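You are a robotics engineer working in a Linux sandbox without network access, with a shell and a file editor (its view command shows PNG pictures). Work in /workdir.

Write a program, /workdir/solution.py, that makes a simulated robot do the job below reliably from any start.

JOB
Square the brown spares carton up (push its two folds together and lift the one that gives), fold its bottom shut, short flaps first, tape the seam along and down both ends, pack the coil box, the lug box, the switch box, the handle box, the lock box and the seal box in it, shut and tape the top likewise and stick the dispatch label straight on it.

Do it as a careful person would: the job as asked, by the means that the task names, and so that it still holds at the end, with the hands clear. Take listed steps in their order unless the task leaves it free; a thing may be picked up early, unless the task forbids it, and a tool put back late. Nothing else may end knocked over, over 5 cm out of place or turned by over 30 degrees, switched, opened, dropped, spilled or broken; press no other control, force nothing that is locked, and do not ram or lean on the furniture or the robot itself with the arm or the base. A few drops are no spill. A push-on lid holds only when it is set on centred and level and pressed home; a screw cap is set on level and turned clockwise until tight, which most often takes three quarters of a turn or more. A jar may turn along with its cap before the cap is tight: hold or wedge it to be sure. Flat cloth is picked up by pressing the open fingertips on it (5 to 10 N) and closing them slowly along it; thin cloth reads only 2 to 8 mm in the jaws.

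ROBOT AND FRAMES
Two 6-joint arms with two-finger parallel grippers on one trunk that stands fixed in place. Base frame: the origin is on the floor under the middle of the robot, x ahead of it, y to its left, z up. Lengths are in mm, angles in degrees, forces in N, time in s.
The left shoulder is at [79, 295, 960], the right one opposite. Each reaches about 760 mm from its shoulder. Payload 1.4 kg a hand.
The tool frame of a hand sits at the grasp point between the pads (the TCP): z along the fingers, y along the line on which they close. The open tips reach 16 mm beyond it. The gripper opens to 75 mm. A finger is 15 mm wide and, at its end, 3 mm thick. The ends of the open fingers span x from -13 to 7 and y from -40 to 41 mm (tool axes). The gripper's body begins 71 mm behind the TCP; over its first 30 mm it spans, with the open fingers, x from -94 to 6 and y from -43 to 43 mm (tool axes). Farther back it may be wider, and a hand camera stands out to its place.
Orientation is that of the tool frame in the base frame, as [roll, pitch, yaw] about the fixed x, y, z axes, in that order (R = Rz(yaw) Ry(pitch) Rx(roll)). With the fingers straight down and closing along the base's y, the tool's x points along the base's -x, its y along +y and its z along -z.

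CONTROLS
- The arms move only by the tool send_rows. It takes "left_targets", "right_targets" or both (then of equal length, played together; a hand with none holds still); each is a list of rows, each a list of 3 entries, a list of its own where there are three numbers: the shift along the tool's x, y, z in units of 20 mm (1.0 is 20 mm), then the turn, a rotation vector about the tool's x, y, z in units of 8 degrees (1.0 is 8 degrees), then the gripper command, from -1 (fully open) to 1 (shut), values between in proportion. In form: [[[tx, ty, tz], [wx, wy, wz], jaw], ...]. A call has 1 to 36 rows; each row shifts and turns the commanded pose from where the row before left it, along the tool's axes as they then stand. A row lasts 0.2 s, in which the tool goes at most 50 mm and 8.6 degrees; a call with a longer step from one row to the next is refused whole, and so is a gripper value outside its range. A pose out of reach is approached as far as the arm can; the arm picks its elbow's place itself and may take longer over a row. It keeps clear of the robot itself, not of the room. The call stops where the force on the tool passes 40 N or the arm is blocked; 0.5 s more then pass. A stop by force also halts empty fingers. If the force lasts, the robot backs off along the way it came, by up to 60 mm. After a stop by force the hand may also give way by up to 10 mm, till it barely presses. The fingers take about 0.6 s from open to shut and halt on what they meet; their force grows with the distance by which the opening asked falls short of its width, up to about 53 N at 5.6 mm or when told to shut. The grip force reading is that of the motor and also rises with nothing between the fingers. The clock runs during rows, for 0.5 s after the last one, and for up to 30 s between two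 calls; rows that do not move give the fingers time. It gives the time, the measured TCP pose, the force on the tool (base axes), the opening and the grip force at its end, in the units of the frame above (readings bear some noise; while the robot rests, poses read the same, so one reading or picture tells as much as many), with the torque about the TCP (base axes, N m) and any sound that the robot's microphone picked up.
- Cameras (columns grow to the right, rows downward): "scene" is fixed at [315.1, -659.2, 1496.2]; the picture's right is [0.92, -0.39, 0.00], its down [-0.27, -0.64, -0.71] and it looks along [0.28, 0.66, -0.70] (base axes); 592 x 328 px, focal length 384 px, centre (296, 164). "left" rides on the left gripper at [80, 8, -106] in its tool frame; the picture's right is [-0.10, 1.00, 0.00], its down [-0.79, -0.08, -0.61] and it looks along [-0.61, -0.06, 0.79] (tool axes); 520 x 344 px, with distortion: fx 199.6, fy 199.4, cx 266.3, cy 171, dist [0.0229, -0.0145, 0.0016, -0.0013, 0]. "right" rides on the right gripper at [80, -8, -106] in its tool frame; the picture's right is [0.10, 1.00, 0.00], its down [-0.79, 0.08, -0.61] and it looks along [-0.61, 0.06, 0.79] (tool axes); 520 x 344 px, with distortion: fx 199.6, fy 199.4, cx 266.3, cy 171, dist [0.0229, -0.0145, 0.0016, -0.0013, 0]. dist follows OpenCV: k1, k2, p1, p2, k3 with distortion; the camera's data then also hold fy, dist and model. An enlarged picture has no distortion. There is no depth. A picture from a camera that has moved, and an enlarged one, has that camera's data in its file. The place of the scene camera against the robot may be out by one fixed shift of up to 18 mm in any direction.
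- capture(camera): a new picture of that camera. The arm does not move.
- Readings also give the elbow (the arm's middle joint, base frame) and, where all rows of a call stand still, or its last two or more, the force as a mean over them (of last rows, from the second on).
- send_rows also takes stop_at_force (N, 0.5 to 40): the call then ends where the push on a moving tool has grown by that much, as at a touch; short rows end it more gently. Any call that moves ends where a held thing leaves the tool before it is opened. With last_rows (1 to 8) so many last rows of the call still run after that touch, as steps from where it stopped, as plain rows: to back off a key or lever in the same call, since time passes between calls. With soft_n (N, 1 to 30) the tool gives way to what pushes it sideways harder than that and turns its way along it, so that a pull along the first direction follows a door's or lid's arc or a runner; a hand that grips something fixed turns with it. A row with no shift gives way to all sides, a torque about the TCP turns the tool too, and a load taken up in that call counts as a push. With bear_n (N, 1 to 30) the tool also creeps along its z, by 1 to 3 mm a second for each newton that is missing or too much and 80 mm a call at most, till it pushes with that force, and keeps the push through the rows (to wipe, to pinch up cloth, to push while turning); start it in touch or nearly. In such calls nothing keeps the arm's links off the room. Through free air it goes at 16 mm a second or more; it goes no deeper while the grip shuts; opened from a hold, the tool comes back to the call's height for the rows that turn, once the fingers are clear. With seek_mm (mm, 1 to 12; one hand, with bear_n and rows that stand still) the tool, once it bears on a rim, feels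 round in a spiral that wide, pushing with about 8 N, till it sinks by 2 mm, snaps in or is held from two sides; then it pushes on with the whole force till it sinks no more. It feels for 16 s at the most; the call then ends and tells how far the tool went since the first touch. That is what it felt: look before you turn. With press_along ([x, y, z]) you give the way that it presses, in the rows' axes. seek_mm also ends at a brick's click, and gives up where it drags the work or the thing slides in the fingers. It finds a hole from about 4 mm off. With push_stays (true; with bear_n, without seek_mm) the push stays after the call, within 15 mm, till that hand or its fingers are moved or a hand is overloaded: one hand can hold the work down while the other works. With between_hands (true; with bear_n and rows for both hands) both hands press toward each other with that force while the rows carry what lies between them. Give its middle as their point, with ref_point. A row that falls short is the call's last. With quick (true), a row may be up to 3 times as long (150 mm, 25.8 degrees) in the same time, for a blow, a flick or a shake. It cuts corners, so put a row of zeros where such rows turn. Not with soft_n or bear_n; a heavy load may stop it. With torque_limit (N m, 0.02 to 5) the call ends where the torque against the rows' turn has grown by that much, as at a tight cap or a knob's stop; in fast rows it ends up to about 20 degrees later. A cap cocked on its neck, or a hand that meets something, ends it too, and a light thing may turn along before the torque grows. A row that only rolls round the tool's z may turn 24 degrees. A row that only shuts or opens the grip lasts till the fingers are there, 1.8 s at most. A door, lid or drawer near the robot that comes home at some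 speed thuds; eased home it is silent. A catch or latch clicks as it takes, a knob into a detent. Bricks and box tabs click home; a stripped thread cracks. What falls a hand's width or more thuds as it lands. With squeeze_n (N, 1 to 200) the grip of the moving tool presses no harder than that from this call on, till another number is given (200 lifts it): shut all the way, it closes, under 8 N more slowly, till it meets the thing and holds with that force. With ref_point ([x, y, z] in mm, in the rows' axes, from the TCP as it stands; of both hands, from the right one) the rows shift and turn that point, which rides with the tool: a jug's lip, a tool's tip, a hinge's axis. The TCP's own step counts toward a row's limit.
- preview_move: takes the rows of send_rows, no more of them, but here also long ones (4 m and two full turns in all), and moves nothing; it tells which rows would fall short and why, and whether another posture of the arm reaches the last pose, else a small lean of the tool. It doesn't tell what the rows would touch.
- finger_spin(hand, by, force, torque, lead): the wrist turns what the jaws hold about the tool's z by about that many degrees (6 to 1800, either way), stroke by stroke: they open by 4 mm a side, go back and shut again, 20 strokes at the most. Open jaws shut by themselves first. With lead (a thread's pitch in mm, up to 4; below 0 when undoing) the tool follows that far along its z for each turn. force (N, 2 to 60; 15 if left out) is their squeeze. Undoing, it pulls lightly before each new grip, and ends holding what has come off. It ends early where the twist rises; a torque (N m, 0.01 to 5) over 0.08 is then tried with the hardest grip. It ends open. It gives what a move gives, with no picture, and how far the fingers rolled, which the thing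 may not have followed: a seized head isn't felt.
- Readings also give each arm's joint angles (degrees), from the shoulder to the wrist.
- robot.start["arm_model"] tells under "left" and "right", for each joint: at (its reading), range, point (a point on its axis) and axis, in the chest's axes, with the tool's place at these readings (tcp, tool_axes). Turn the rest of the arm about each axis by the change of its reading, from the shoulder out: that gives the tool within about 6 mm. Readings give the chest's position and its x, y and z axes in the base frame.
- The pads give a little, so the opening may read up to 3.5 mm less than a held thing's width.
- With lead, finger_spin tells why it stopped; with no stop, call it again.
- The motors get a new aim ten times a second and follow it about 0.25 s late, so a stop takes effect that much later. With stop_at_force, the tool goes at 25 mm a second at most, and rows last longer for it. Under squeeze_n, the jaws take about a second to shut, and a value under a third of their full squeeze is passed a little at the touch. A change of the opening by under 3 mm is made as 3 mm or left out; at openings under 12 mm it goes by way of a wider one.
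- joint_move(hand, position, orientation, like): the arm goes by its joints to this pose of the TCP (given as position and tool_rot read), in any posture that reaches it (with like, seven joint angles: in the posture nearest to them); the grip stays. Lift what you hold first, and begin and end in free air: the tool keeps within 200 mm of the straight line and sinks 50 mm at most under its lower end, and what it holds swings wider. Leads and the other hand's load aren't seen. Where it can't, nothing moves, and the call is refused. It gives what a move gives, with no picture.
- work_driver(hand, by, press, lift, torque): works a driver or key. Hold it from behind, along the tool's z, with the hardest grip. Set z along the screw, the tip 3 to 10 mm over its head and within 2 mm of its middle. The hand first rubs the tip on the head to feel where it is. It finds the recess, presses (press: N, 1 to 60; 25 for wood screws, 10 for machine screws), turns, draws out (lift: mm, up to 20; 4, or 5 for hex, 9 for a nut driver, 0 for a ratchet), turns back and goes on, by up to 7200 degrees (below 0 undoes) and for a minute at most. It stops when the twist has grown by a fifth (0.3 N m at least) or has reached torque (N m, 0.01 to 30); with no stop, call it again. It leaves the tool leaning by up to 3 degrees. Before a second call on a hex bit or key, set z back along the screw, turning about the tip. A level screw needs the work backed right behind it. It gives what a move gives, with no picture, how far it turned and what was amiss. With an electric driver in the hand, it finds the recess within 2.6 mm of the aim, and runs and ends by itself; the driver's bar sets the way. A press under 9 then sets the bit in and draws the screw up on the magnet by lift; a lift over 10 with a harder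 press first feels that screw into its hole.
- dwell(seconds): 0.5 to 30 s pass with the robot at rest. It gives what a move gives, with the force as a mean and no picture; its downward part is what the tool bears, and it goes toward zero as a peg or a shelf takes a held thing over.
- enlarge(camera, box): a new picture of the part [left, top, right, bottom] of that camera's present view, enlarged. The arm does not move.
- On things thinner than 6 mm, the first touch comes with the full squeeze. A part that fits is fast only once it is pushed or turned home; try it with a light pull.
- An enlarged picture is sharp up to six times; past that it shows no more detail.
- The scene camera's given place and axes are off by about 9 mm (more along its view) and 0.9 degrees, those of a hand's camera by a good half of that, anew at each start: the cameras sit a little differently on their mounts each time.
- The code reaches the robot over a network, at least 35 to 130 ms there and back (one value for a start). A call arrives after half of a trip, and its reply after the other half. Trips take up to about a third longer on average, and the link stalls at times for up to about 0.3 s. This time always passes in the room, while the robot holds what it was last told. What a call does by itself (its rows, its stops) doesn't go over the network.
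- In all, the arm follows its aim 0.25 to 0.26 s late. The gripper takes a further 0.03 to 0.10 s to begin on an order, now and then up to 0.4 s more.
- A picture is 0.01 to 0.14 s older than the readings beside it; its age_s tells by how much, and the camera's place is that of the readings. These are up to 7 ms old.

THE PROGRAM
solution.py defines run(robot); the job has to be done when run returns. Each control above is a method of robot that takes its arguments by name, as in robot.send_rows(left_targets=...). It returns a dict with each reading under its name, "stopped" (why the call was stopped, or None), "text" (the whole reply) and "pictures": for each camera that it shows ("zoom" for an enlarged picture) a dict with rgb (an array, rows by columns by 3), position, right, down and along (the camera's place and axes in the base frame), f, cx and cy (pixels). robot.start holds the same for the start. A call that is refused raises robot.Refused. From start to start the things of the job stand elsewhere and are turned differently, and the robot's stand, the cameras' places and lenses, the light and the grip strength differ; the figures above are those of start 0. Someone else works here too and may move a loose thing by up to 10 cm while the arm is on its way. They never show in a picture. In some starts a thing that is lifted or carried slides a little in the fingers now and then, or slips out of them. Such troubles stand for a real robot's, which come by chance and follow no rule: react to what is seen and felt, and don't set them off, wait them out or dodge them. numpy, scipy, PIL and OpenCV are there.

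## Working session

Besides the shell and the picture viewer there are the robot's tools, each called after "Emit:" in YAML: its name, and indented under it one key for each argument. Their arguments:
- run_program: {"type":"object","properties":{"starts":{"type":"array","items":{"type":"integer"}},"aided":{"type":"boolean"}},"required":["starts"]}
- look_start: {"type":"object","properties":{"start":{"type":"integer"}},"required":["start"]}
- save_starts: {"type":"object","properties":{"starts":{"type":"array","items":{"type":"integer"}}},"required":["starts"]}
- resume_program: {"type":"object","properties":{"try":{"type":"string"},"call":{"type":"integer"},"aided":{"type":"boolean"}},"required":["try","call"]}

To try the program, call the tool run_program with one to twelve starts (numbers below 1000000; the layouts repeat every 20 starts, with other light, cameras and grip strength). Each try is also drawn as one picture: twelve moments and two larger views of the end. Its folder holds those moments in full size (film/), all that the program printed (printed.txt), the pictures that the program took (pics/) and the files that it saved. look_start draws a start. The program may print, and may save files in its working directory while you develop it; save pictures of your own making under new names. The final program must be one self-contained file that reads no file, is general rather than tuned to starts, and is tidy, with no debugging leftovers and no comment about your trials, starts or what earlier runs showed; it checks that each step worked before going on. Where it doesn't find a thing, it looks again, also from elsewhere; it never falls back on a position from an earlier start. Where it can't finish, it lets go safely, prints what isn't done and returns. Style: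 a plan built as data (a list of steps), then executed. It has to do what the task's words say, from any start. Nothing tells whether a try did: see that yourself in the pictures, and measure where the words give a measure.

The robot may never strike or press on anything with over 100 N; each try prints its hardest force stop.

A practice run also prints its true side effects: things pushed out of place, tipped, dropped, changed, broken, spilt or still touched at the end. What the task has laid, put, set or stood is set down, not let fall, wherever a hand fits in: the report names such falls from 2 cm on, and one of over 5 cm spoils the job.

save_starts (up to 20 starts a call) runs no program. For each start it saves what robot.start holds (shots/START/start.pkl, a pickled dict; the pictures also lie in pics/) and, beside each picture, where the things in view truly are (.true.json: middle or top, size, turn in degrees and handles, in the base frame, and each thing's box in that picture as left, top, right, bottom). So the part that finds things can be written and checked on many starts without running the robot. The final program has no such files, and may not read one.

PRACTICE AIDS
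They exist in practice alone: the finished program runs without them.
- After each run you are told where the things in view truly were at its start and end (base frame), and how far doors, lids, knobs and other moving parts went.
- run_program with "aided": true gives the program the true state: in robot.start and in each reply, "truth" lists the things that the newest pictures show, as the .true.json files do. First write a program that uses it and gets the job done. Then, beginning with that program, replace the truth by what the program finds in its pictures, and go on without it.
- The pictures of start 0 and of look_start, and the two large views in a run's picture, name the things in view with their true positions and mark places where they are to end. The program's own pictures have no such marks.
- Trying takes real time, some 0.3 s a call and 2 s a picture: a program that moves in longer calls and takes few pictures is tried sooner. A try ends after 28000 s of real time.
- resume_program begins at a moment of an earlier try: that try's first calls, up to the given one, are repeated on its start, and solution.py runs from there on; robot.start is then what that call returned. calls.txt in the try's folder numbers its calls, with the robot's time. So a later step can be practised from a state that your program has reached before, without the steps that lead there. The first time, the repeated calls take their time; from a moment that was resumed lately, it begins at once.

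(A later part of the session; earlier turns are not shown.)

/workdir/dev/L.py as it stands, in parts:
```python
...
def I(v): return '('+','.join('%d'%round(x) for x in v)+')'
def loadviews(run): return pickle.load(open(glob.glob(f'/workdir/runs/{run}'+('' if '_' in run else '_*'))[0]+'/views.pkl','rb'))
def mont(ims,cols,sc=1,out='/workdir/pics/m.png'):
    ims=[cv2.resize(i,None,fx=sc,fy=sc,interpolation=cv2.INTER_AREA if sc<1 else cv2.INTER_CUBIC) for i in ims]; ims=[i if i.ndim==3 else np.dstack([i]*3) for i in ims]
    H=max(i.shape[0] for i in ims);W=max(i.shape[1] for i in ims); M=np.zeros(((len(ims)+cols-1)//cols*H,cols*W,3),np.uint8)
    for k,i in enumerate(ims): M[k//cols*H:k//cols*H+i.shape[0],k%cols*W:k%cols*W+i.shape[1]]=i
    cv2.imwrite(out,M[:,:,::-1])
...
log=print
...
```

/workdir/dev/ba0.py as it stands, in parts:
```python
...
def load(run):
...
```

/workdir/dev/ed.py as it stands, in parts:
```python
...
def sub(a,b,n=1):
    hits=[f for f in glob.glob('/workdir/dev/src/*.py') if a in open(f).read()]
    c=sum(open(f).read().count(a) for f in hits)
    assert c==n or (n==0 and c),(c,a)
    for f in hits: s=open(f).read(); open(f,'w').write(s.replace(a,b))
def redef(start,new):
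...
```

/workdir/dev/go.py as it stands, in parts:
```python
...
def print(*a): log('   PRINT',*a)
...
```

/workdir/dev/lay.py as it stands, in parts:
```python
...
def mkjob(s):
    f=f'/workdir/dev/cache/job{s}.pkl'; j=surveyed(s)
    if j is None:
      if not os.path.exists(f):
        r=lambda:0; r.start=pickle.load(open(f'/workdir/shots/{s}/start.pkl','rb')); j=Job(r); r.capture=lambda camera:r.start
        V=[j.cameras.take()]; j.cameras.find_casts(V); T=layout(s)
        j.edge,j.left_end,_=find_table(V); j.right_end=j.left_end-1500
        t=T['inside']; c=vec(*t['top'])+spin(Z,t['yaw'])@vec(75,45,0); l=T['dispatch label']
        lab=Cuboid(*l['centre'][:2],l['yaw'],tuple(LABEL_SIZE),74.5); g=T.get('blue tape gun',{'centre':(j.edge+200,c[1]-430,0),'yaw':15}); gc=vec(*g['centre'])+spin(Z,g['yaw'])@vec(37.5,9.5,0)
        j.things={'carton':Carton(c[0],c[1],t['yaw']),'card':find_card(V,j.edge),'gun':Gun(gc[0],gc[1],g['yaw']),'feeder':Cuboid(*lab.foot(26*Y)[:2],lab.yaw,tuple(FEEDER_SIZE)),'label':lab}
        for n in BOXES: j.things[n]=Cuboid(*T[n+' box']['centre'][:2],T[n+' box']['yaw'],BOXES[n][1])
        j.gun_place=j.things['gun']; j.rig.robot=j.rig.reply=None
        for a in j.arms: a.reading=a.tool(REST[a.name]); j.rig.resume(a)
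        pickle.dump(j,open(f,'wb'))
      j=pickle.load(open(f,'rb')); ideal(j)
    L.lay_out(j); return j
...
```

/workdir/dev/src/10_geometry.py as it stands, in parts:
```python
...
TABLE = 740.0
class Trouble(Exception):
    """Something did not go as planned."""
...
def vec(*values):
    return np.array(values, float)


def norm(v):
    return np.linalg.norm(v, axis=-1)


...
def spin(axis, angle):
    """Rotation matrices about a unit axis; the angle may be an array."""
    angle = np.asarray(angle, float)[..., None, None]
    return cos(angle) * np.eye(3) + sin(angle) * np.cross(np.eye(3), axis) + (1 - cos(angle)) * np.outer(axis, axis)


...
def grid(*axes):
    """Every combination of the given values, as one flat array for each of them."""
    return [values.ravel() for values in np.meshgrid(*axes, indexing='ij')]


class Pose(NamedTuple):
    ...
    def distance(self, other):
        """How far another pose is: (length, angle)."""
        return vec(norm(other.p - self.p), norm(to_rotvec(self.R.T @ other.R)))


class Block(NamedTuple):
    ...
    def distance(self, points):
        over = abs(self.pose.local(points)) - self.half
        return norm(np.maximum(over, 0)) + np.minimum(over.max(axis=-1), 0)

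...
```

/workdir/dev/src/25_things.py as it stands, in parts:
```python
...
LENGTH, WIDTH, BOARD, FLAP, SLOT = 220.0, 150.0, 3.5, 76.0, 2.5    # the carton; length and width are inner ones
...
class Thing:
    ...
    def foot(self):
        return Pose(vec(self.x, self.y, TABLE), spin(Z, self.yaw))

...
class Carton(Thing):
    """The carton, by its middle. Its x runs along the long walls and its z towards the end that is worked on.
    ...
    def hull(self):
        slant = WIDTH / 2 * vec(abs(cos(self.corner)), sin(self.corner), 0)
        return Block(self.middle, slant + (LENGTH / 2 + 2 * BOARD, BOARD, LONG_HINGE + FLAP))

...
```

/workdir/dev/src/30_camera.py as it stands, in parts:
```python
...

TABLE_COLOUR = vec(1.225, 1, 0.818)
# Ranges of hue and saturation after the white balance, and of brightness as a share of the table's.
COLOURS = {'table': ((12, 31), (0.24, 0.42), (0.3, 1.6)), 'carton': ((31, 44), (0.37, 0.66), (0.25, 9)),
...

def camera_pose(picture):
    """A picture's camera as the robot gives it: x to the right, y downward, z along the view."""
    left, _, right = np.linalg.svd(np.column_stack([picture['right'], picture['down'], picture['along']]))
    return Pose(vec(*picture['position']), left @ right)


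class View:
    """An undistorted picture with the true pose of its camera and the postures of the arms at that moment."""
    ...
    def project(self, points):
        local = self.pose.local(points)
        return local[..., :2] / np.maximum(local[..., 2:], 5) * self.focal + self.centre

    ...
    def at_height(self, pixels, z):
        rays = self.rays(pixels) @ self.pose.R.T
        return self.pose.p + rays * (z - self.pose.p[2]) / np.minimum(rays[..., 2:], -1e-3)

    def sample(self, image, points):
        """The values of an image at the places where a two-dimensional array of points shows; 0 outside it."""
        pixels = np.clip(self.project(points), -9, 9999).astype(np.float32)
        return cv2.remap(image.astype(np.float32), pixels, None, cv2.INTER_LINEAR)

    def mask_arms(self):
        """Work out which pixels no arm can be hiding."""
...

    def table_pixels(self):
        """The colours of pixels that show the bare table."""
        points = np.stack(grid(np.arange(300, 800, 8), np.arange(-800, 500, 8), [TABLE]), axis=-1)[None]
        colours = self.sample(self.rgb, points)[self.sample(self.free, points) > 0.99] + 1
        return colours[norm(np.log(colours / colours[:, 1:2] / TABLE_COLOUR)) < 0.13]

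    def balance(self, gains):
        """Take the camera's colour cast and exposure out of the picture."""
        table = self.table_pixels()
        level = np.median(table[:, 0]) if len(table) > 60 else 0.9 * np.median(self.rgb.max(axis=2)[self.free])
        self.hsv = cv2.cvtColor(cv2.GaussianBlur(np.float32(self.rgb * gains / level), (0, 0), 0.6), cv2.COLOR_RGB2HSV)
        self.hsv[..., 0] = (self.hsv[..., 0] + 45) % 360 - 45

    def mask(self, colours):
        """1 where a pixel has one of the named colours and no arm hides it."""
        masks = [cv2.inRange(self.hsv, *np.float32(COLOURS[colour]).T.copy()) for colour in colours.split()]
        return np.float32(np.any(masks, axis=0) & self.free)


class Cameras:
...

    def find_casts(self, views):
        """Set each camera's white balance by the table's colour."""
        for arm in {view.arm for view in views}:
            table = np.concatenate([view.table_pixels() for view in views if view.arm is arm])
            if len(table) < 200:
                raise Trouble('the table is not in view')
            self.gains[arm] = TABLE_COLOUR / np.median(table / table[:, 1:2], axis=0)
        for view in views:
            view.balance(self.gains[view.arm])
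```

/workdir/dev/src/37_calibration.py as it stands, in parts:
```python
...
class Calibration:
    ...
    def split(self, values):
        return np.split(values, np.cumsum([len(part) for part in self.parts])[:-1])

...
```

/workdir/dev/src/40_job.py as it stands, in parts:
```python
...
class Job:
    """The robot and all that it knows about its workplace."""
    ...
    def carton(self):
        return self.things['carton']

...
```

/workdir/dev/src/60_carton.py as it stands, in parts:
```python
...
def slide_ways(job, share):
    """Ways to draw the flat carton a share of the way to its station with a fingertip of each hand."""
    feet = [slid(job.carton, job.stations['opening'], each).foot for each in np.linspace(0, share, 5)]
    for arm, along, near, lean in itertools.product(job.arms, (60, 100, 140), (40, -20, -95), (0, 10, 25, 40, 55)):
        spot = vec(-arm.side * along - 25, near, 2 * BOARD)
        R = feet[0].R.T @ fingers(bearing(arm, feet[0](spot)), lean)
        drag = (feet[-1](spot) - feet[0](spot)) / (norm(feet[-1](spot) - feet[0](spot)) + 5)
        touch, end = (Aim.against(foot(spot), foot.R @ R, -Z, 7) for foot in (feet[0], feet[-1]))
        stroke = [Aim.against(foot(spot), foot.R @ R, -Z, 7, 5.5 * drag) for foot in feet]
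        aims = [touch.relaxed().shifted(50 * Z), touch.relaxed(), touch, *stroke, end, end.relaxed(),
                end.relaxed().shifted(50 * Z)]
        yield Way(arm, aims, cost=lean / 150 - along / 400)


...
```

View /workdir/pics/m.png

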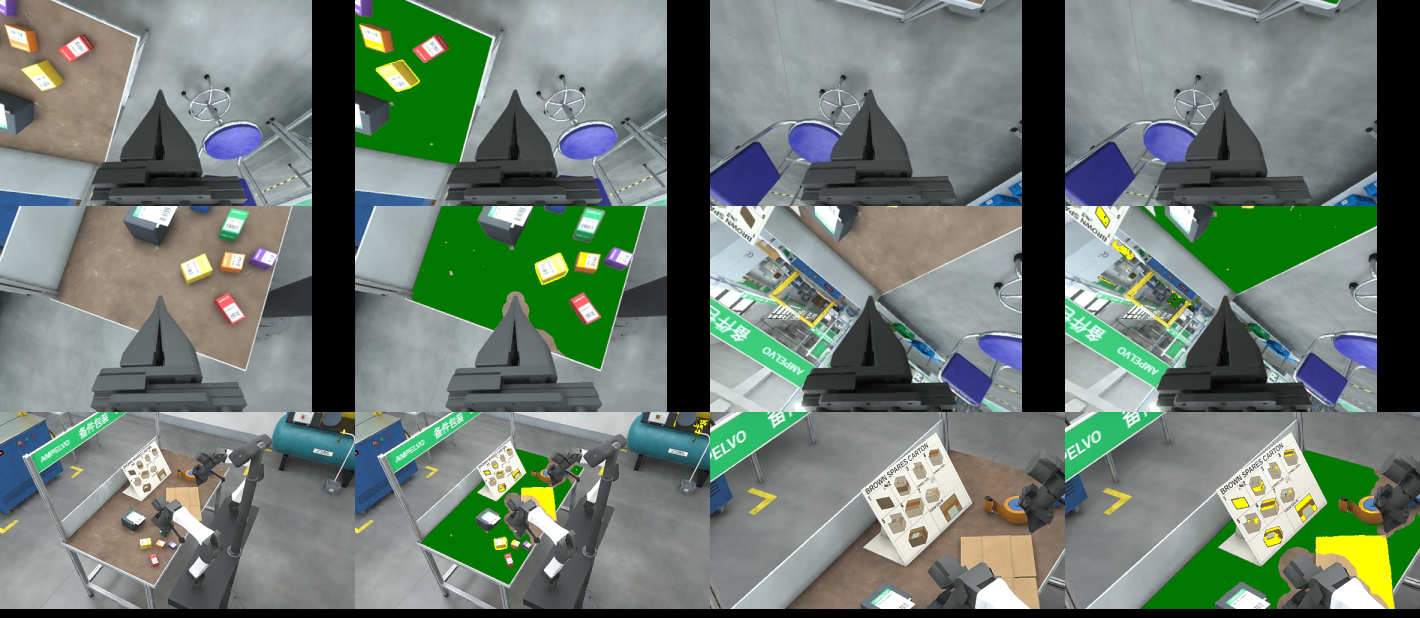

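```bash
cd /workdir/dev && cat > y_.py <<'E'
from L import *
V,T,job=loadviews('072_start34')
ims=[]
for v in V[:21]:
    if v.n in (18,20,22,24,26,28,30,32):
        im=v.rgb.copy(); ims.append(im.copy()); im[v.mask('carton')>0]=(255,255,0); im[v.mask('table')>0]=(0,120,0);im[v.mask('pale')>0]=(0,120,255); ims.append(im)
        c=Carton(457,-340,-61); pts=c.foot(np.stack(grid(np.arange(-150,150,10),np.arange(-100,100,10),[7]),-1))[None]
        ok=v.sample(v.free,pts)>.99
        if ok.sum(): print(v.n,np.median(v.sample(v.rgb,pts)[ok],axis=0),np.median(v.sample(v.hsv,pts)[ok],axis=0)*(1,100,100),np.median(v.table_pixels(),axis=0))
mont(ims,4,.6)
E
python3 y_.py
```

```text
18 [221.9 195.2 152.2] [ 27.1  33.7 109.8] [218.1 192.2 150.2]
20 [202.9 178.2 137.7] [ 27.4  34.2 117.4] [186.7 162.3 129.3]
22 [187.  164.1 125. ] [ 28.2  35.2 108.1] [186.6 164.  125.3]
24 [214. 188. 146.] [ 27.1  33.9 112.2] [205.7 180.7 141.2]
26 [202.7 177.9 137.6] [ 27.2  34.1 123.3] [177.2 156.4 126.7]
28 [209.  183.8 142.7] [ 27.2  34.  107.2] [210.5 185.4 144.1]
30 [200.2 175.6 135.7] [ 27.4  34.3 108.9] [198.3 174.3 135. ]
32 [201.4 177.2 138.4] [ 27.   33.5 152.1] [142.8 126.4 113. ]
```

View /workdir/pics/m.png

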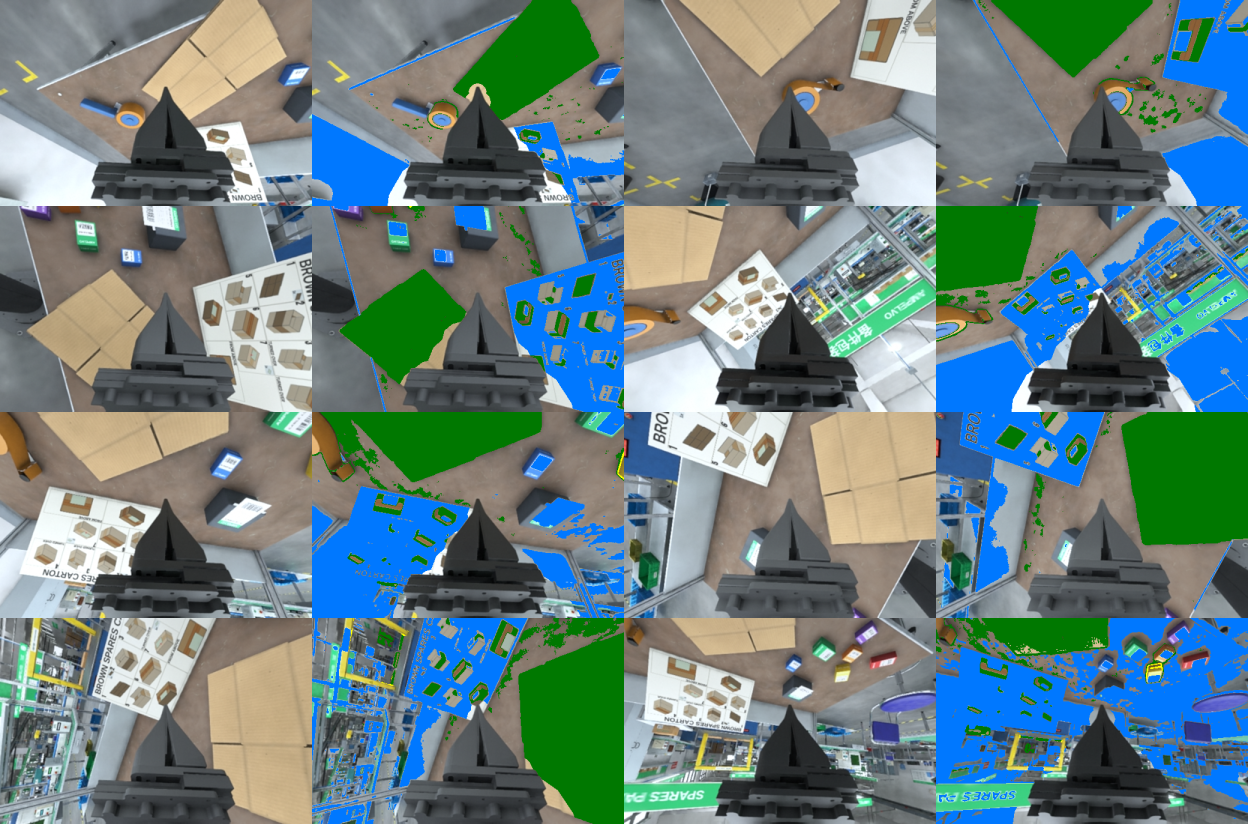

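Emit:
save_starts:
  starts: [20,21,22,23,24,25,26,27,28,29,30,31,32,33,34,35,36,37,38,39]

```text
shots/20: start.pkl, pics/000_scene.true.json, pics/000_right.true.json, pics/000_left.true.json
shots/21: start.pkl, pics/000_scene.true.json, pics/000_right.true.json, pics/000_left.true.json
shots/22: start.pkl, pics/000_scene.true.json, pics/000_right.true.json, pics/000_left.true.json
shots/23: start.pkl, pics/000_scene.true.json, pics/000_right.true.json, pics/000_left.true.json
shots/24: start.pkl, pics/000_scene.true.json, pics/000_right.true.json, pics/000_left.true.json
shots/25: start.pkl, pics/000_scene.true.json, pics/000_right.true.json, pics/000_left.true.json
shots/26: start.pkl, pics/000_scene.true.json, pics/000_right.true.json, pics/000_left.true.json
shots/27: start.pkl, pics/000_scene.true.json, pics/000_right.true.json, pics/000_left.true.json
shots/28: start.pkl, pics/000_scene.true.json, pics/000_right.true.json, pics/000_left.true.json
shots/29: start.pkl, pics/000_scene.true.json, pics/000_right.true.json, pics/000_left.true.json
shots/30: start.pkl, pics/000_scene.true.json, pics/000_right.true.json, pics/000_left.true.json
shots/31: start.pkl, pics/000_scene.true.json, pics/000_right.true.json, pics/000_left.true.json
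shots/32: start.pkl, pics/000_scene.true.json, pics/000_right.true.json, pics/000_left.true.json
shots/33: start.pkl, pics/000_scene.true.json, pics/000_right.true.json, pics/000_left.true.json
shots/34: start.pkl, pics/000_scene.true.json, pics/000_right.true.json, pics/000_left.true.json
shots/35: start.pkl, pics/000_scene.true.json, pics/000_right.true.json, pics/000_left.true.json
shots/36: start.pkl, pics/000_scene.true.json, pics/000_right.true.json, pics/000_left.true.json
shots/37: start.pkl, pics/000_scene.true.json, pics/000_right.true.json, pics/000_left.true.json
shots/38: start.pkl, pics/000_scene.true.json, pics/000_right.true.json, pics/000_left.true.json
shots/39: start.pkl, pics/000_scene.true.json, pics/000_right.true.json, pics/000_left.true.json
```

```bash
ls /workdir/shots | tr '\n' ' '; ls /workdir/shots/0 /workdir/shots/0/pics; sed -n 1,144p /workdir/dev/src/37_calibration.py | grep -n "mask\|hsv\|rgb"
```

```text
0 1 10 11 12 13 14 15 16 17 18 19 2 20 21 22 23 24 25 26 27 28 29 3 30 31 32 33 34 35 36 37 38 39 4 5 6 7 8 9 /workdir/shots/0:
pics
start.pkl

/workdir/shots/0/pics:
000_left.json
000_left.png
000_left.true.json
000_right.json
000_right.png
000_right.true.json
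000_scene.json
000_scene.png
000_scene.true.json
13:        points, marks = sift.detectAndCompute(cv2.cvtColor(view.rgb, cv2.COLOR_RGB2GRAY), np.uint8(view.free))
40:                           for image in (view.rgb[..., 1], view.mask(colour), view.free))
141:            view.mask_arms()
```

```bash
cd /workdir/dev && cat > y_.py <<'E'
from L import *
class R: pass
def modes(v):
    points = np.stack(grid(np.arange(360, 800, 8), np.arange(-750, 450, 8), [TABLE]), axis=-1)[None]
    c = v.sample(v.rgb, points)[v.sample(v.free, points) > 0.99] + 1
    return c
rows=[]
for s in range(40):
    r=R(); r.start=pickle.load(open(f'/workdir/shots/{s}/start.pkl','rb')); j=Job(r)
    T={t['name']:t for c in('scene','left','right') for t in (lambda d:d if isinstance(d,list) else d.get('things',d))(json.load(open(f'/workdir/shots/{s}/pics/000_{c}.true.json')))}
    t=T['brown spares carton']; tc=vec(*t['centre'])+75*spin(Z,t['yaw'])@X; c=Carton(tc[0],tc[1],t['yaw'])
    for arm in (None,*j.arms):
        v=View(r.start['pictures'][arm.name if arm else 'scene'],arm,{a:a.motor for a in j.arms}); v.mask_arms()
        pts=c.foot(np.stack(grid(np.arange(-150,150,10),np.arange(-90,90,10),[7]),-1))[None]; ok=v.sample(v.free,pts)>.99
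        P=np.stack(grid(np.arange(380, 600, 8), np.arange(-750, 450, 8), [TABLE]), axis=-1); P=P[c.hull.distance(P)>25][None]; ok2=v.sample(v.free,P)>.99
        ch=lambda a:np.median(np.log((a+1)/(a[:,1:2]+1)),axis=0)[[0,2]]*100
        if ok.sum()>20 and ok2.sum()>100:
            a,b=v.sample(v.rgb,P)[ok2],v.sample(v.rgb,pts)[ok]
            F=np.stack(grid(np.arange(-1500, 200, 30), np.arange(-1500, 1500, 30), [0]), axis=-1)[None]; ok3=(v.sample(v.free,F)>.99)&(v.at_height(v.project(F),TABLE)[...,0]<200)
            rows.append((s,[None,*j.arms].index(arm),*ch(a),*(ch(b)-ch(a)),np.median(b[:,1])/np.median(a[:,1])*100,*(ch(a)-ch(v.sample(v.rgb,F)[ok3]) if ok3.sum()>20 else (np.nan,np.nan))))
rows=np.array(rows); np.set_printoptions(precision=0)
print(len(rows)); print(np.nanpercentile(rows[:,2:],(0,5,25,50,75,95,100),axis=0)); print(rows[rows[:,0]==34])
E
python3 y_.py
```

```text
Traceback (most recent call last):
  File "/workdir/dev/y_.py", line 11, in <module>
    t=T['brown spares carton']; tc=vec(*t['centre'])+75*spin(Z,t['yaw'])@X; c=Carton(tc[0],tc[1],t['yaw'])
      ~^^^^^^^^^^^^^^^^^^^^^^^
KeyError: 'brown spares carton'
```

```bash
cd /workdir/dev && sed -i "s/^    t=T\['brown spares carton'\];/    if 'brown spares carton' not in T: continue\n    t=T['brown spares carton'];/" y_.py && python3 y_.py
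```

```text
101
[[ -0. -30.  -3. -27. 137.   1. -17.]
 [ 13. -24.  -0. -21. 140.  15. -16.]
 [ 17. -21.   1. -19. 145.  16. -15.]
 [ 19. -19.   2. -18. 147.  17. -14.]
 [ 21. -16.   2. -17. 151.  18. -13.]
 [ 24. -13.   3. -16. 156.  18. -12.]
 [ 32.  -4.  17. -15. 174.  19.  -2.]]
[]
```

```bash
cd /workdir/dev && cat > y_.py <<'E'
from L import *
np.set_printoptions(precision=0)
ch=lambda a:np.median(np.log((a+1)/(a[:,1:2]+1)),axis=0)[[0,2]]*100
def mode(c):
    x=np.log(c/c[:,1:2]); x=x[norm(x-np.log(TABLE_COLOUR))<.25]; cand=x[::max(1,len(x)//200)]
    n=(norm(cand[:,None]-x)<.05).sum(1); return cand[n.argmax()][[0,2]]*100, n.max()/len(x), (norm(cand[n.argmax()]+(.02,0,-.17)-x)<.05).mean()
for d in sorted(glob.glob('/workdir/runs/07[12]_*')):
    V,T,job=loadviews(d.split('/')[-1])
    if V[0].n>5: continue
    L=pickle.load(open(d+'/log.pkl','rb')); t=[T['carton'] for n,k,r,T in L if 'carton' in T][0]; tc=vec(*t['centre'])+75*spin(Z,t['yaw'])@X; c=Carton(tc[0],tc[1],t['yaw'])
    out=[]
    for arm in (None,*job.arms):
        W=[v for v in V[:21] if v.arm is arm]
        g=lambda P:np.concatenate([v.sample(v.rgb,P)[(v.sample(v.free,P)>.99)&((P[...,2]>9)|(v.at_height(v.project(P),TABLE)[...,0]<200))] for v in W])
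        pts=c.foot(np.stack(grid(np.arange(-150,150,10),np.arange(-90,90,10),[7]),-1))[None]
        P=np.stack(grid(np.arange(380, 600, 8), np.arange(-750, 450, 8), [TABLE]), axis=-1); P=P[c.hull.distance(P)>25][None]
        F=np.stack(grid(np.arange(-1500, 200, 30), np.arange(-1500, 1500, 30), [0]), axis=-1)[None]
        A=np.stack(grid(np.arange(300, 800, 8), np.arange(-800, 500, 8), [TABLE]), axis=-1)[None]
        m,s1,s2=mode(g(A)+1)
        out.append('t%s c%s f%s m%s %d/%d'%(I(ch(g(P))),I(ch(g(pts))-ch(g(P))),I(ch(g(P))-ch(g(F))),I(m-ch(g(P))),s1*100,s2*100))
    print(d[-2:],' | '.join(out))
E
python3 y_.py
```

```text
t1 t(22,-23) c(1,-20) f(17,-12) m(0,-1) 56/14 | t(19,-24) c(1,-20) f(16,-12) m(0,-1) 57/6 | t(22,-25) c(2,-20) f(16,-12) m(0,0) 56/18
10 t(22,-17) c(1,-18) f(17,-15) m(0,0) 62/19 | t(25,-20) c(1,-18) f(17,-13) m(0,-1) 62/5 | t(19,-15) c(1,-18) f(17,-12) m(-1,-1) 59/23
t2 t(15,-16) c(3,-17) f(16,-15) m(1,-1) 60/29 | t(17,-17) c(2,-17) f(16,-12) m(1,-1) 63/9 | t(17,-18) c(2,-16) f(15,-12) m(0,-1) 57/24
t9 t(19,-17) c(2,-19) f(16,-12) m(0,-1) 49/22 | t(25,-21) c(2,-19) f(15,-12) m(2,-1) 45/6 | t(20,-16) c(2,-20) f(16,-11) m(1,-1) 41/27
21 t(16,-16) c(2,-18) f(17,-13) m(1,-1) 80/2 | t(19,-16) c(1,-18) f(17,-12) m(0,-1) 69/7 | t(20,-20) c(2,-18) f(16,-12) m(0,-1) 50/27
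23 t(21,-23) c(3,-19) f(15,-15) m(1,0) 50/28 | t(24,-23) c(1,-17) f(16,-12) m(0,-1) 64/13 | t(14,-18) c(2,-18) f(15,-12) m(0,0) 59/24
24 t(20,-18) c(2,-20) f(17,-14) m(1,-1) 69/15 | t(23,-18) c(1,-19) f(17,-12) m(1,-1) 63/7 | t(28,-25) c(1,-19) f(16,-12) m(0,-1) 67/11
25 t(19,-14) c(2,-19) f(17,-16) m(0,0) 50/25 | t(18,-15) c(2,-19) f(17,-12) m(0,-1) 68/12 | t(18,-14) c(1,-19) f(17,-13) m(-1,0) 49/29
26 t(19,-16) c(3,-20) f(16,-13) m(0,-2) 50/20 | t(20,-19) c(1,-18) f(17,-12) m(0,-1) 56/6 | t(15,-16) c(2,-19) f(17,-12) m(0,-2) 61/30
29 t(12,-13) c(3,-19) f(17,-15) m(0,-1) 55/29 | t(10,-13) c(4,-18) f(16,-13) m(1,-1) 78/11 | t(12,-12) c(3,-19) f(16,-12) m(0,0) 54/34
30 t(23,-23) c(1,-18) f(17,-14) m(-1,0) 59/21 | t(17,-19) c(2,-18) f(16,-12) m(0,0) 67/6 | t(32,-25) c(1,-18) f(16,-12) m(0,0) 69/5
32 t(18,-14) c(3,-17) f(16,-15) m(1,-1) 58/27 | t(17,-13) c(2,-17) f(16,-12) m(0,-1) 71/17 | t(14,-15) c(-5,-16) f(15,-12) m(0,0) 67/6
34 t(15,-14) c(1,-15) f(17,-14) m(0,0) 71/16 | t(11,-13) c(2,-15) f(16,-14) m(1,-1) 83/8 | t(10,-9) c(3,-16) f(16,-13) m(1,-1) 65/27
35 t(16,-16) c(2,-16) f(17,-15) m(0,-1) 64/25 | t(17,-16) c(3,-17) f(15,-12) m(1,0) 62/9 | t(18,-18) c(2,-17) f(16,-12) m(0,-1) 56/26
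```

```bash
cd /workdir/dev && cat > y_.py <<'E'
from ed import *
sub("TABLE_COLOUR = vec(1.225, 1, 0.818)\n","TABLE_COLOUR, CARTON_COLOUR = vec(1.225, 1, 0.818), vec(1.25, 1, 0.69)\n")
sub('''def camera_pose(picture):''','''def resemble(colours, colour, tolerance):
    """Which of some colours are like a given one but for their brightness."""
    return norm(np.log(colours / colours[:, 1:2] / colour)) < tolerance


def camera_pose(picture):''')
redef("    def table_pixels(",'''    def table_pixels(self):
        """The colours that show where the table is."""
        points = np.stack(grid(np.arange(300, 800, 8), np.arange(-800, 500, 8), [TABLE]), axis=-1)[None]
        return self.sample(self.rgb, points)[self.sample(self.free, points) > 0.99] + 1
''')
sub('''        table = self.table_pixels()
        level''','''        colours = gains * self.table_pixels()
        table = colours[resemble(colours, TABLE_COLOUR, 0.1)]
        level''')
redef("    def find_casts(",'''    def find_casts(self, views):
        """Set each camera's white balance so that as much as possible looks like the table or the carton."""
        for arm in {view.arm for view in views}:
            colours = np.concatenate([view.table_pixels() for view in views if view.arm is arm])
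            guesses = np.exp(np.stack(grid(np.linspace(-0.2, 0.2, 17), [0], np.linspace(-0.2, 0.2, 17)), axis=-1))
            gains = max(guesses, key=lambda gains: 2 * resemble(gains * colours[::5], TABLE_COLOUR, 0.05).sum()
                        + resemble(gains * colours[::5], CARTON_COLOUR, 0.05).sum())
            table = colours[resemble(gains * colours, TABLE_COLOUR, 0.1)]
            if len(table) < 200:
                raise Trouble('the table is not in view')
            self.gains[arm] = TABLE_COLOUR / np.median(table / table[:, 1:2], axis=0)
        for view in views:
            view.balance(self.gains[view.arm])
''')
sub('''        spot = vec(-arm.side * along - 25, near, 2 * BOARD)
''','''        spot = vec(-arm.side * along - 25, near, 2 * BOARD)
        if min(foot(spot)[0] for foot in feet) < job.edge + 15:
            continue
''')
sub("(40, -20, -95), (0, 10","(40, -20, -55, -95), (0, 10")
E
python3 y_.py; cat ed.py; cat > y_.py <<'E'
from L import *
np.set_printoptions(precision=0)
for d in sorted(glob.glob('/workdir/runs/07[12]_*')):
    V,T,job=loadviews(d.split('/')[-1])
    if V[0].n>5: continue
    old=dict(job.cameras.gains); t=time.time(); job.cameras.find_casts(V[:21]); print(d[-2:],*[I(100*job.cameras.gains[a]/old[a]) for a in old],'%.1f'%(time.time()-t))
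E
python3 y_.py; cat src/70_taping.py
```

```text
import glob
def sub(a,b,n=1):
    hits=[f for f in glob.glob('/workdir/dev/src/*.py') if a in open(f).read()]
    c=sum(open(f).read().count(a) for f in hits)
    assert c==n or (n==0 and c),(c,a)
    for f in hits: s=open(f).read(); open(f,'w').write(s.replace(a,b))
def redef(start,new):
    "replace the def/class that begins with `start` (with its indentation)"
    hits=[f for f in glob.glob('/workdir/dev/src/*.py') if '\n'+start in open(f).read()]; assert len(hits)==1,(hits,start)
    L=open(hits[0]).read().split('\n'); ii=[i for i,l in enumerate(L) if l.startswith(start)]; assert len(ii)==1; i=ii[0]; ind=len(start)-len(start.lstrip()); j=i+1
    while j<len(L) and (not L[j].strip() or len(L[j])-len(L[j].lstrip())>ind): j+=1
    if new:
        while not L[j-1].strip(): j-=1
    open(hits[0],'w').write('\n'.join(L[:i]+(new.strip('\n').split('\n') if new else [])+L[j:]))
t1 (100,100,100) (100,100,100) (100,100,100) 0.5
10 (100,100,100) (100,100,100) (100,100,100) 0.5
t2 (100,100,100) (100,100,100) (100,100,100) 0.5
t9 (100,100,100) (100,100,100) (100,100,100) 0.5
21 (100,100,100) (100,100,100) (100,100,100) 0.5
23 (100,100,100) (100,100,100) (100,100,100) 0.5
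24 (100,100,100) (100,100,100) (100,100,100) 0.5
25 (100,100,99) (100,100,100) (100,100,99) 0.5
26 (100,100,100) (100,100,100) (100,100,100) 0.5
29 (100,100,100) (100,100,100) (101,100,98) 0.5
30 (100,100,100) (100,100,100) (99,100,101) 0.5
32 (101,100,99) (100,100,100) (100,100,100) 0.5
34 (100,100,100) (101,100,100) (102,100,86) 0.5
35 (101,100,99) (100,100,100) (100,100,100) 0.5
# ------------------------------------------------------------------------------------------------- the tape gun

GUN_WEIGHT, GUN_CENTRE, HANDLE = 4.0, vec(-18, -15, 0), vec(-85, -27, -3)
GUN_BALLS = ([(x, -27, 0, 17) for x in (-180, -150, -120)] + [(30 * cos(a), 30 * sin(a), 0, 33) for a in range(0, 360, 60)]
             + [(x, y, z, r) for x, y, r in ((72, -45, 22), (104, -60, 14)) for z in (-15, 15)])
TAPING_GRIP = Pose(HANDLE, fingers(0, 15, 180))
TURNING_GRIPS = [(Pose(HANDLE + tilt / 5 * Z, spin(X, -tilt) @ fingers(0, lean)), tilt / 25 + lean / 200)    # with costs
                 for lean in (0, 10, 20, 30, 40) for tilt in (0, 8, 16, 24)]


@dataclass(frozen=True)
class HeldGun:
    """The gun in a tool, by how far it has shifted and turned in the jaws."""
    tool: Pose
    x: float = 0.0
    z: float = 0.0
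    roll: float = 0.0
    pitch: float = 0.0

    @property
    def in_tool(self):
        slip = Pose(HANDLE + (self.x, 0, self.z), spin(Y, self.pitch) @ spin(X, self.roll)) @ Pose(-HANDLE)
        return TAPING_GRIP.inverse() @ slip

    def solids(self):
        return Gun.outline(self.tool @ self.in_tool)


def gun_load(in_tool):
    return Load(tuple(placed(in_tool, GUN_BALLS)), GUN_WEIGHT, in_tool(GUN_CENTRE))


def locate_gun(job):
    views = []
    for q in SURVEY[:2]:
        job.swing(job.right, q)
        views.append(job.cameras.take(job.right))
    job.things['gun'] = find_gun(views + [job.cameras.take()])
    return job.things['gun']


def handle_way(job, grip, *places):
    """The way to the gun's handle in one place and on to further ones."""
    aims = [Aim(place.middle @ grip) for place in places]
    return Way(job.right, [aims[0].shifted(70 * Z), *aims, aims[-1].shifted(70 * Z)], 62, note=grip)


def grasp_gun(job, way):
    """Take hold of the handle after a last look at it."""
    planned = job.things['gun']
    job.begin(way)
    evidence = Evidence([job.cameras.take(job.right)], 'tape blue', 'table')
    gun = evidence.fit([planned], x=4, y=4, yaw=2)
    if evidence.support(gun) < 0.8 or not gun.is_near(planned, 15, 8):
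        raise Trouble('the tape gun has been moved')
    grasp = Aim(gun.middle @ way.note)
    job.rig.move({job.right: [grasp.shifted(35 * Z), grasp]}, 15)
    job.rig.settle(job.right)
    if not 18 < job.rig.grip(job.right, 0) < 32:
        raise Trouble('the jaws missed the handle')


def shift_gun(job, goal):
    """Lead the gun over the table to another place."""
    ways = [handle_way(job, grip, job.things['gun'], goal)._replace(cost=cost) for grip, cost in TURNING_GRIPS]
    way = needed(job.choose(ways, ['gun'], []), 'turn the tape gun')
    grasp_gun(job, way)
    job.right.load = gun_load(way.note.inverse())
    job.rig.move({job.right: [aim.shifted(10 * Z) for aim in (job.right.aim, way.aims[-2])]}, 12)
    release_gun(job, way, goal)


def release_gun(job, way, place):
    job.rig.settle(job.right)
    job.rig.move({job.right: [way.aims[-2]]}, 6)
    weight, job.right.load = job.right.load, Load()
    lever = job.right.aim.pose.R @ weight.centre
    job.right.aim = Aim(job.right.aim.pose, weight.weight * Z, np.cross(lever, weight.weight * Z) / 1000)
    job.rig.move({job.right: [way.aims[-2]]}, 6)
    job.rig.grip(job.right, way.gap)
    job.follow([way], -1, speed=20)
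    job.things['gun'] = place


def handy_place(job):
    """A place near its own where the gun can be taken and left with the grip for taping."""
    home = job.gun_place
    places = [(home.moved_to(home.x + x, home.y + y, home.yaw + turn), norm(vec(x, y)) / 200 + turn / 150)
              for x, y, turn in itertools.product(range(0, -200, -25), range(0, 200, 25), range(0, 71, 10))]
    ways = [handle_way(job, TAPING_GRIP, place)._replace(cost=cost, note=place) for place, cost in places
            if place.x > job.edge + 80]
    return needed(job.choose(ways, ['gun'], []), 'take the tape gun').note


def fetch_gun(job):
    for _ in range(3):
        if job.rate(handle_way(job, TAPING_GRIP, locate_gun(job)), ['gun']) > 0.2:
            break
        shift_gun(job, handy_place(job))
    grasp_gun(job, handle_way(job, TAPING_GRIP, job.things['gun']))
    del job.things['gun']
    job.held_gun = HeldGun(job.right.pose)
    job.right.load = gun_load(job.held_gun.in_tool)
    job.rig.move({job.right: [job.right.aim.shifted(90 * Z)]}, 12)
    job.rest(job.right)


def see_held_gun(job):
    """See how the gun sits in the jaws."""
    if not has_gun(job):
        raise Trouble('the tape gun has slipped out of the jaws')
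    guess = replace(job.held_gun, tool=job.right.pose)
    evidence = Evidence(job.look_at_load(job.right, guess), 'tape blue', 'table carton pale dark')
    job.held_gun = evidence.fit([guess], x=3, z=3, roll=2, pitch=2)
    job.right.load = gun_load(job.held_gun.in_tool)


def has_gun(job):
    return job.right.load.weight > 0 and job.rig.opening(job.right) > 15


def lay_gun_down(job):
    place = handy_place(job)
    see_held_gun(job)
    way = handle_way(job, job.held_gun.in_tool.inverse(), place)
    job.begin(way)
    job.rig.move({job.right: [way.aims[1].shifted(12 * Z)]}, 12)
    release_gun(job, way, place)


def gun_down(job):
    return not job.right.load.weight and locate_gun(job).is_near(handy_place(job), 40, 20)


def return_gun(job):
    if not job.things['gun'].is_near(job.gun_place, 15, 8):
        shift_gun(job, job.gun_place)


def gun_returned(job):
    return locate_gun(job).is_near(job.gun_place, 20, 12)


# ------------------------------------------------------------------------------------------------------ taping

ROLLING_FORCE = 7
ROLLING = LONG_HINGE + BOARD / 2 + ROLLER_RADIUS    # the height of the roller's axis on the seam
BESIDE = LENGTH / 2 + BOARD + ROLLER_RADIUS         # and how far out it is on an end wall


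class Stretch(NamedTuple):
    """A part of the tape's course: where the roller's axis goes in the carton's frame and how the gun may stand there.

    At the left end the gun's blade faces the wall, and only a strong lean keeps it from cutting the tape short.
    """
    start: np.ndarray
    end: np.ndarray
    normal: np.ndarray
    leans: tuple
    skews: tuple = (0,)


STRETCHES = {'right half': Stretch(vec(106, 0, ROLLING), vec(0, 0, ROLLING), Z, (-10, -18, -25, 5)),
             'left half': Stretch(vec(10, 0, ROLLING), vec(-106, 0, ROLLING), Z, (10, 0, 20)),
             'right end': Stretch(vec(BESIDE, 0, -2), vec(BESIDE, 0, 43), X, (-22, -15, -32, -8)),
             'left end': Stretch(vec(-BESIDE, 0, 43), vec(-BESIDE, 0, 1), -X, (56, 50), (0, 3, 6))}


def rolling_way(job, stretch, lean, skew):
    middle, gun = job.carton.middle, job.held_gun.in_tool
    normal = middle.R @ stretch.normal
    R = spin(normal, skew) @ middle.R @ spin(Y, -lean) @ np.column_stack([-Z, X, -Y]) @ gun.R.T
    first, last = (Aim.at(middle(point), R, -ROLLING_FORCE * normal, gun(ROLLER)) for point in stretch[:2])
    aims = [first.relaxed().shifted(25 * normal), first.relaxed(), first, last, last.relaxed(),
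            last.relaxed().shifted(22 * normal + 6 * Z)]
    return Way(job.right, aims, cost=stretch.leans.index(lean) / 20 + skew ** 2 / 45, note=(lean, skew))


def rolling_ways(job, stretch):
    return [rolling_way(job, stretch, lean, skew) for lean in stretch.leans for skew in stretch.skews]


def shutting_ways(job):
    """Ways to press both long flaps down with the open left hand."""
    for lean in (38, 46, 54):
        R = fingers(job.carton.yaw, lean)
        aims = [Aim.against(job.carton.lid((-64, 0, height)), R, -Z, force)
                for height, force in ((75, 0), (40, 0), (20, 10), (0, 20), (0, 24), (0, 18))]
        if job.carton.front == 90:
            aims[2:5] = aims[5].relaxed(), aims[5], aims[5]
        yield Way(job.left, aims, OPEN, lean / 100)


def steadying_ways(job):
    """Ways to hold the carton down by its back flap."""
    for along, toe, lean in itertools.product((0, 30, 60), (0, 25, 50, 75), (35, 50, 62)):
        press = Aim.against(job.carton.lid((along, 52, 0)), fingers(job.carton.yaw - toe, lean), -Z, 18)
        yield Way(job.left, [press.relaxed().shifted(40 * Z), press.relaxed()] + [press] * 4, cost=lean / 200 + along / 300)


def tape(job, name):
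    """Roll a stretch of tape on while the left hand holds the carton down."""
    if not has_gun(job):
        fetch_gun(job)
    stretch, rig = STRETCHES[name], job.rig
    holds = steadying_ways(job) if name.startswith('left') else shutting_ways(job)
    hold, way = needed(job.choose_pair([*holds, *rolling_ways(job, stretch)], ['carton']), f'tape the {name}')
    job.begin(*((hold,) if job.carton.front < 90 else (way, hold)))
    job.follow([hold], 1, speed=10)
    job.update_carton(front=90, back=90, left=90, right=90)
    job.begin(way)
    see_held_gun(job)
    _, touch, first, last, *leaving = rolling_way(job, stretch, *way.note).aims
    pressed = hold.aims[-1]
    braced = Aim.at(pressed.pose(TIP), pressed.pose.R, pressed.force - 0.6 * first.force * (1, 1, 0))
    rig.move({job.left: [pressed, braced], job.right: [touch, first]}, 8)
    normal, count = unit(first.force), int(norm(stretch.end - stretch.start) / 18) + 2
    stroke = [first.towards(last, share) for share in (*np.linspace(0, 1, count), 1)]
    rig.track({job.right: stroke}, 8, job.held_gun.in_tool(ROLLER), normal)
    rig.move({job.left: [pressed], job.right: leaving}, 10)
    rig.move({job.left: [pressed.relaxed(), hold.aims[0]]}, 12)


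def tape_shows(job, stretch):
    """Whether a stretch has a stronger colour than the card beside it, seen from rest or else from closer by."""
    middle = job.carton.middle
    along = np.linspace(stretch.start, stretch.end, 13)[1:-1, None] - ROLLER_RADIUS * stretch.normal
    points, normal = middle(along + vec(-11, 11, -42, 42)[:, None] * Y), middle.R @ stretch.normal
    seen = np.zeros(len(points), bool)
    for look in range(3):
        peering = look and job.peer_at(points.mean(axis=(0, 1)), normal, 3 * job.attempt + look)
        for view in [job.cameras.take(peering)] if peering else job.look(job.carton, 0):
            red, green, blue = np.moveaxis(view.sample(cv2.blur(view.rgb, (3, 3)), points) + 1, -1, 0)
            tint = np.log(red ** 2 / green / blue)
            clear = view.sample(view.free, points).min(axis=1) * (unit(view.pose.p - points[0, 0]) @ normal > 0.08)
            seen |= (tint[:, :2].min(axis=1) - tint[:, 2:].mean(axis=1)) * clear > 0.12
            log('   tint',look,I(100*(tint[:, :2].min(axis=1) - tint[:, 2:].mean(axis=1)) * clear))
        if seen.mean() > 0.8:
            break
    job.rest()
    return seen.mean() > 0.8


def taped(job, name):
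    if name == 'right half':
        carton = see_carton(job, [replace(job.carton, front=55, back=55)], corner=2)
        if carton.front < 90:
            return False
    else:
        see_carton(job)
    return tape_shows(job, STRETCHES[name])
```

```bash
cd /workdir/dev && cat > y_.py <<'E'
from L import *
for n,k,r,T in pickle.load(open('/workdir/runs/072_start23/log.pkl','rb')):
    if (300<=n<=310) and k in('send_rows','dwell'): print(n,r['t'],I(r['right_position']),I(r['right_tool_rot']),r['right_finger_gap'],r['right_finger_force'],T.get('blue tape gun'),r.get('heard',''))
print([ (n,r['right_finger_gap']) for n,k,r,T in pickle.load(open('/workdir/runs/072_start23/log.pkl','rb')) if k=='dwell' and n>180])
V,T,job=loadviews('072_start23')
mont([v.rgb for v in V if 305<v.n<=313][-4:],2,1)
E
python3 y_.py; ls ../runs/072_start23; grep -c "left the tool" ../runs/0[67]*/log.txt | grep -v ":0"
```

```text
300 609.4 (383,-527,1039) (-166,76,159) 21.8 56.4 {'name': 'blue tape gun', 'centre': [368.0, -534.0, 970.0], 'size': [307.0, 125.0, 58.0], 'yaw': 99.0, 'tilt': 89, 'foot_top_z': [815.0, 1124.0], 'handles': [[378.0, -522.0, 1063.0]]} 
305 611.1 (383,-527,1039) (-166,76,159) 21.8 56.2 {'name': 'blue tape gun', 'centre': [368.0, -534.0, 970.0], 'size': [307.0, 125.0, 58.0], 'yaw': 99.0, 'tilt': 89, 'foot_top_z': [815.0, 1124.0], 'handles': [[378.0, -522.0, 1063.0]]} 
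307 614.0 (465,-538,1008) (138,43,97) 0.0 42.9 {'name': 'blue tape gun', 'centre': [533.0, -526.0, 789.0], 'size': [307.0, 125.0, 58.0], 'yaw': 134.0, 'tilt': 90, 'foot_top_z': [676.0, 903.0], 'handles': [[598.0, -593.0, 772.0]]} 
308 616.2 (440,-524,1058) (138,42,97) 0.0 43.4 {'name': 'blue tape gun', 'centre': [533.0, -526.0, 789.0], 'size': [307.0, 125.0, 58.0], 'yaw': 134.0, 'tilt': 90, 'foot_top_z': [676.0, 903.0], 'handles': [[598.0, -593.0, 772.0]]} 
309 619.1 (308,-420,996) (-179,1,158) 0.0 43.7 {'name': 'blue tape gun', 'centre': [533.0, -526.0, 789.0], 'size': [307.0, 125.0, 58.0], 'yaw': 134.0, 'tilt': 90, 'foot_top_z': [676.0, 903.0], 'handles': [[598.0, -593.0, 772.0]]} 
[(203, 21.8), (232, 21.8), (258, 21.8), (282, 21.8), (305, 21.8)]
calls.txt
film
film.png
log.pkl
log.txt
pics
printed.txt
solution.py
state109.pkl
state127.pkl
state147.pkl
state167.pkl
state203.pkl
state232.pkl
state258.pkl
state282.pkl
state305.pkl
state38.pkl
state44.pkl
state57.pkl
state61.pkl
state74.pkl
state92.pkl
views.pkl
../runs/071_start1/log.txt:3
../runs/072_start23/log.txt:3
../runs/072_start29/log.txt:3
```

View /workdir/pics/m.png

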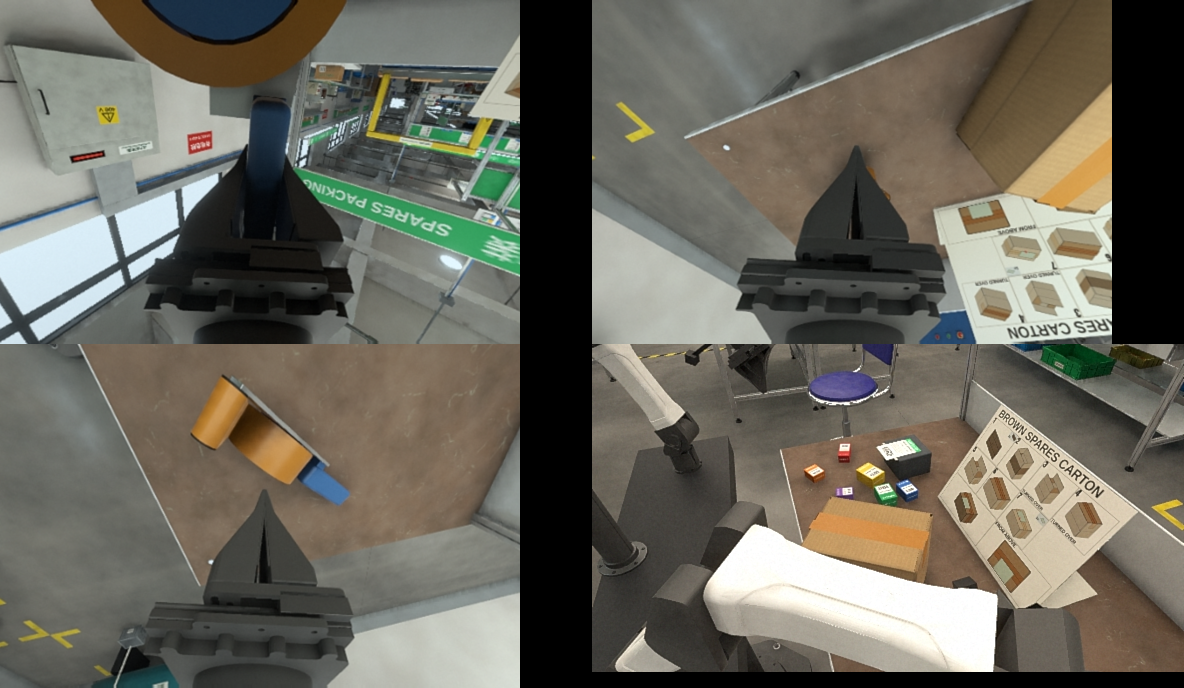

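```bash
cd /workdir/dev && grep -l "left the tool" ../runs/*/log.txt ../runs/*/printed.txt 2>/dev/null | while read f; do echo $f $(grep -m1 "EXC.*left the tool" $f | sed 's/.*#/#/' | cut -c1-100); done; ls -d ../runs/* | sed 's/.*_start//' | sort -n | uniq -c | tr '\n' ';' | tr -s ' '; echo; awk '/== 26 /,/== 29/' ../runs/072_start26/log.txt | grep -v "carton err" | cut -c1-200; for s in 21 24 25 26 29 30 35; do awk '/== 14 /,/== 15/' ../runs/072_start$s/log.txt | grep tint | tail -2 | tr '\n' ' '; echo; done
```

```text
../runs/071_start1/log.txt #50 ['make_room', 'move_box', 'pick_box', 'move', 'send']
../runs/072_start23/log.txt #307 ['lay_gun_down', 'begin', 'swing', 'swing', 'send']
../runs/072_start29/log.txt #556 ['pack', 'move_box', 'pick_box', 'move', 'send']
 35 0; 7 1; 6 2; 3 3; 2 4; 1 5; 1 6; 25 7; 1 8; 6 9; 3 10; 1 11; 1 12; 4 13; 1 14; 1 15; 1 16; 1 17; 1 18; 1 19; 1 20; 1 21; 1 23; 1 24; 1 25; 1 26; 1 29; 1 30; 1 32; 1 34; 1 35;
== 26 fold the short top flaps  #811
    wait #823 l(443,1,827) e(10,-9,14) F(0,-4,6) g0 r(431,-146,813) e(-5,-10,-7) F(-1,2,1) g0 lb=89 lt=120 lw=88 rb=89 rt=144 c(519,-63,792) -90 90
   seen (434,-66,-90) corner 91  (0,125,0,124) | true lt=72 lw=88 rt=87 c(519,-63,792) -90 90
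CHECKPOINT 830  t 1373.8
== 27 turn the carton for taping its top  #830
   seen (422,-143,-33) corner 91  (0,125,0,124) | true bb=90 lt=72 lw=88 rt=87 c(472,-75,792) -33 90
CHECKPOINT 849  t 1408.6
== 28 fold the long top flaps  #849
   EXC act Trouble('something holds a hand back') #858 ['fold_long', 'fold', 'track']
   PRINT Trouble: something holds a hand back
   seen (401,-152,-32) corner 91  (0,125,3,124) | true bb=90 bt=1 ft=1 lt=72 lw=88 rt=87 c(449,-85,792) -32 90
   NOT OK
== 28 fold the long top flaps AGAIN 1 #882
    wait #895 l(367,-93,818) e(-9,3,-3) F(1,-3,5) g0 r(489,-186,814) e(13,-5,-5) F(-1,2,2) g0 fb=90 lb=89 lt=137 lw=88 rb=89 rt=144 c(479,-74,792) -36 90
    wait #914 l(438,-104,822) e(2,26,-55) F(1,2,0) g0 r(401,-166,846) e(-10,-5,-21) F(0,0,4) g0 bb=90 bt=86 fb=90 ft=5 lt=89 rt=89 c(447,-115,792) -39 90
   seen (390,-177,-40) corner 91  (50,84,90,84) | true bb=90 bt=50 ft=5 lt=85 lw=88 rt=88 c(447,-115,792) -39 90
CHECKPOINT 924  t 1567.0
== 29 fetch the tape gun again  #924
   tint 0 (0,0,0,0,0,0,0,0,0,0,0)    tint 0 (121,117,115,115,112,107,112,108,106,112,107) 
   tint 0 (0,0,0,0,0,0,0,0,0,0,0)    tint 0 (130,122,120,120,113,114,110,124,111,127,119) 
   tint 0 (0,0,0,0,0,0,0,0,0,0,0)    tint 0 (129,126,121,121,126,126,126,122,127,127,125) 
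   tint 0 (0,0,0,0,0,0,0,0,0,0,0)    tint 0 (117,111,110,114,111,113,109,111,107,111,114) 
   tint 0 (0,0,0,0,0,0,0,0,0,0,0)    tint 0 (113,110,109,111,109,105,107,104,105,105,106) 
   tint 0 (0,0,0,0,0,0,0,0,0,0,0)    tint 0 (120,116,117,116,110,111,118,110,112,114,119) 
   tint 0 (0,0,0,0,0,0,0,0,0,0,0)    tint 0 (131,126,122,123,125,122,121,116,121,115,119) 
```

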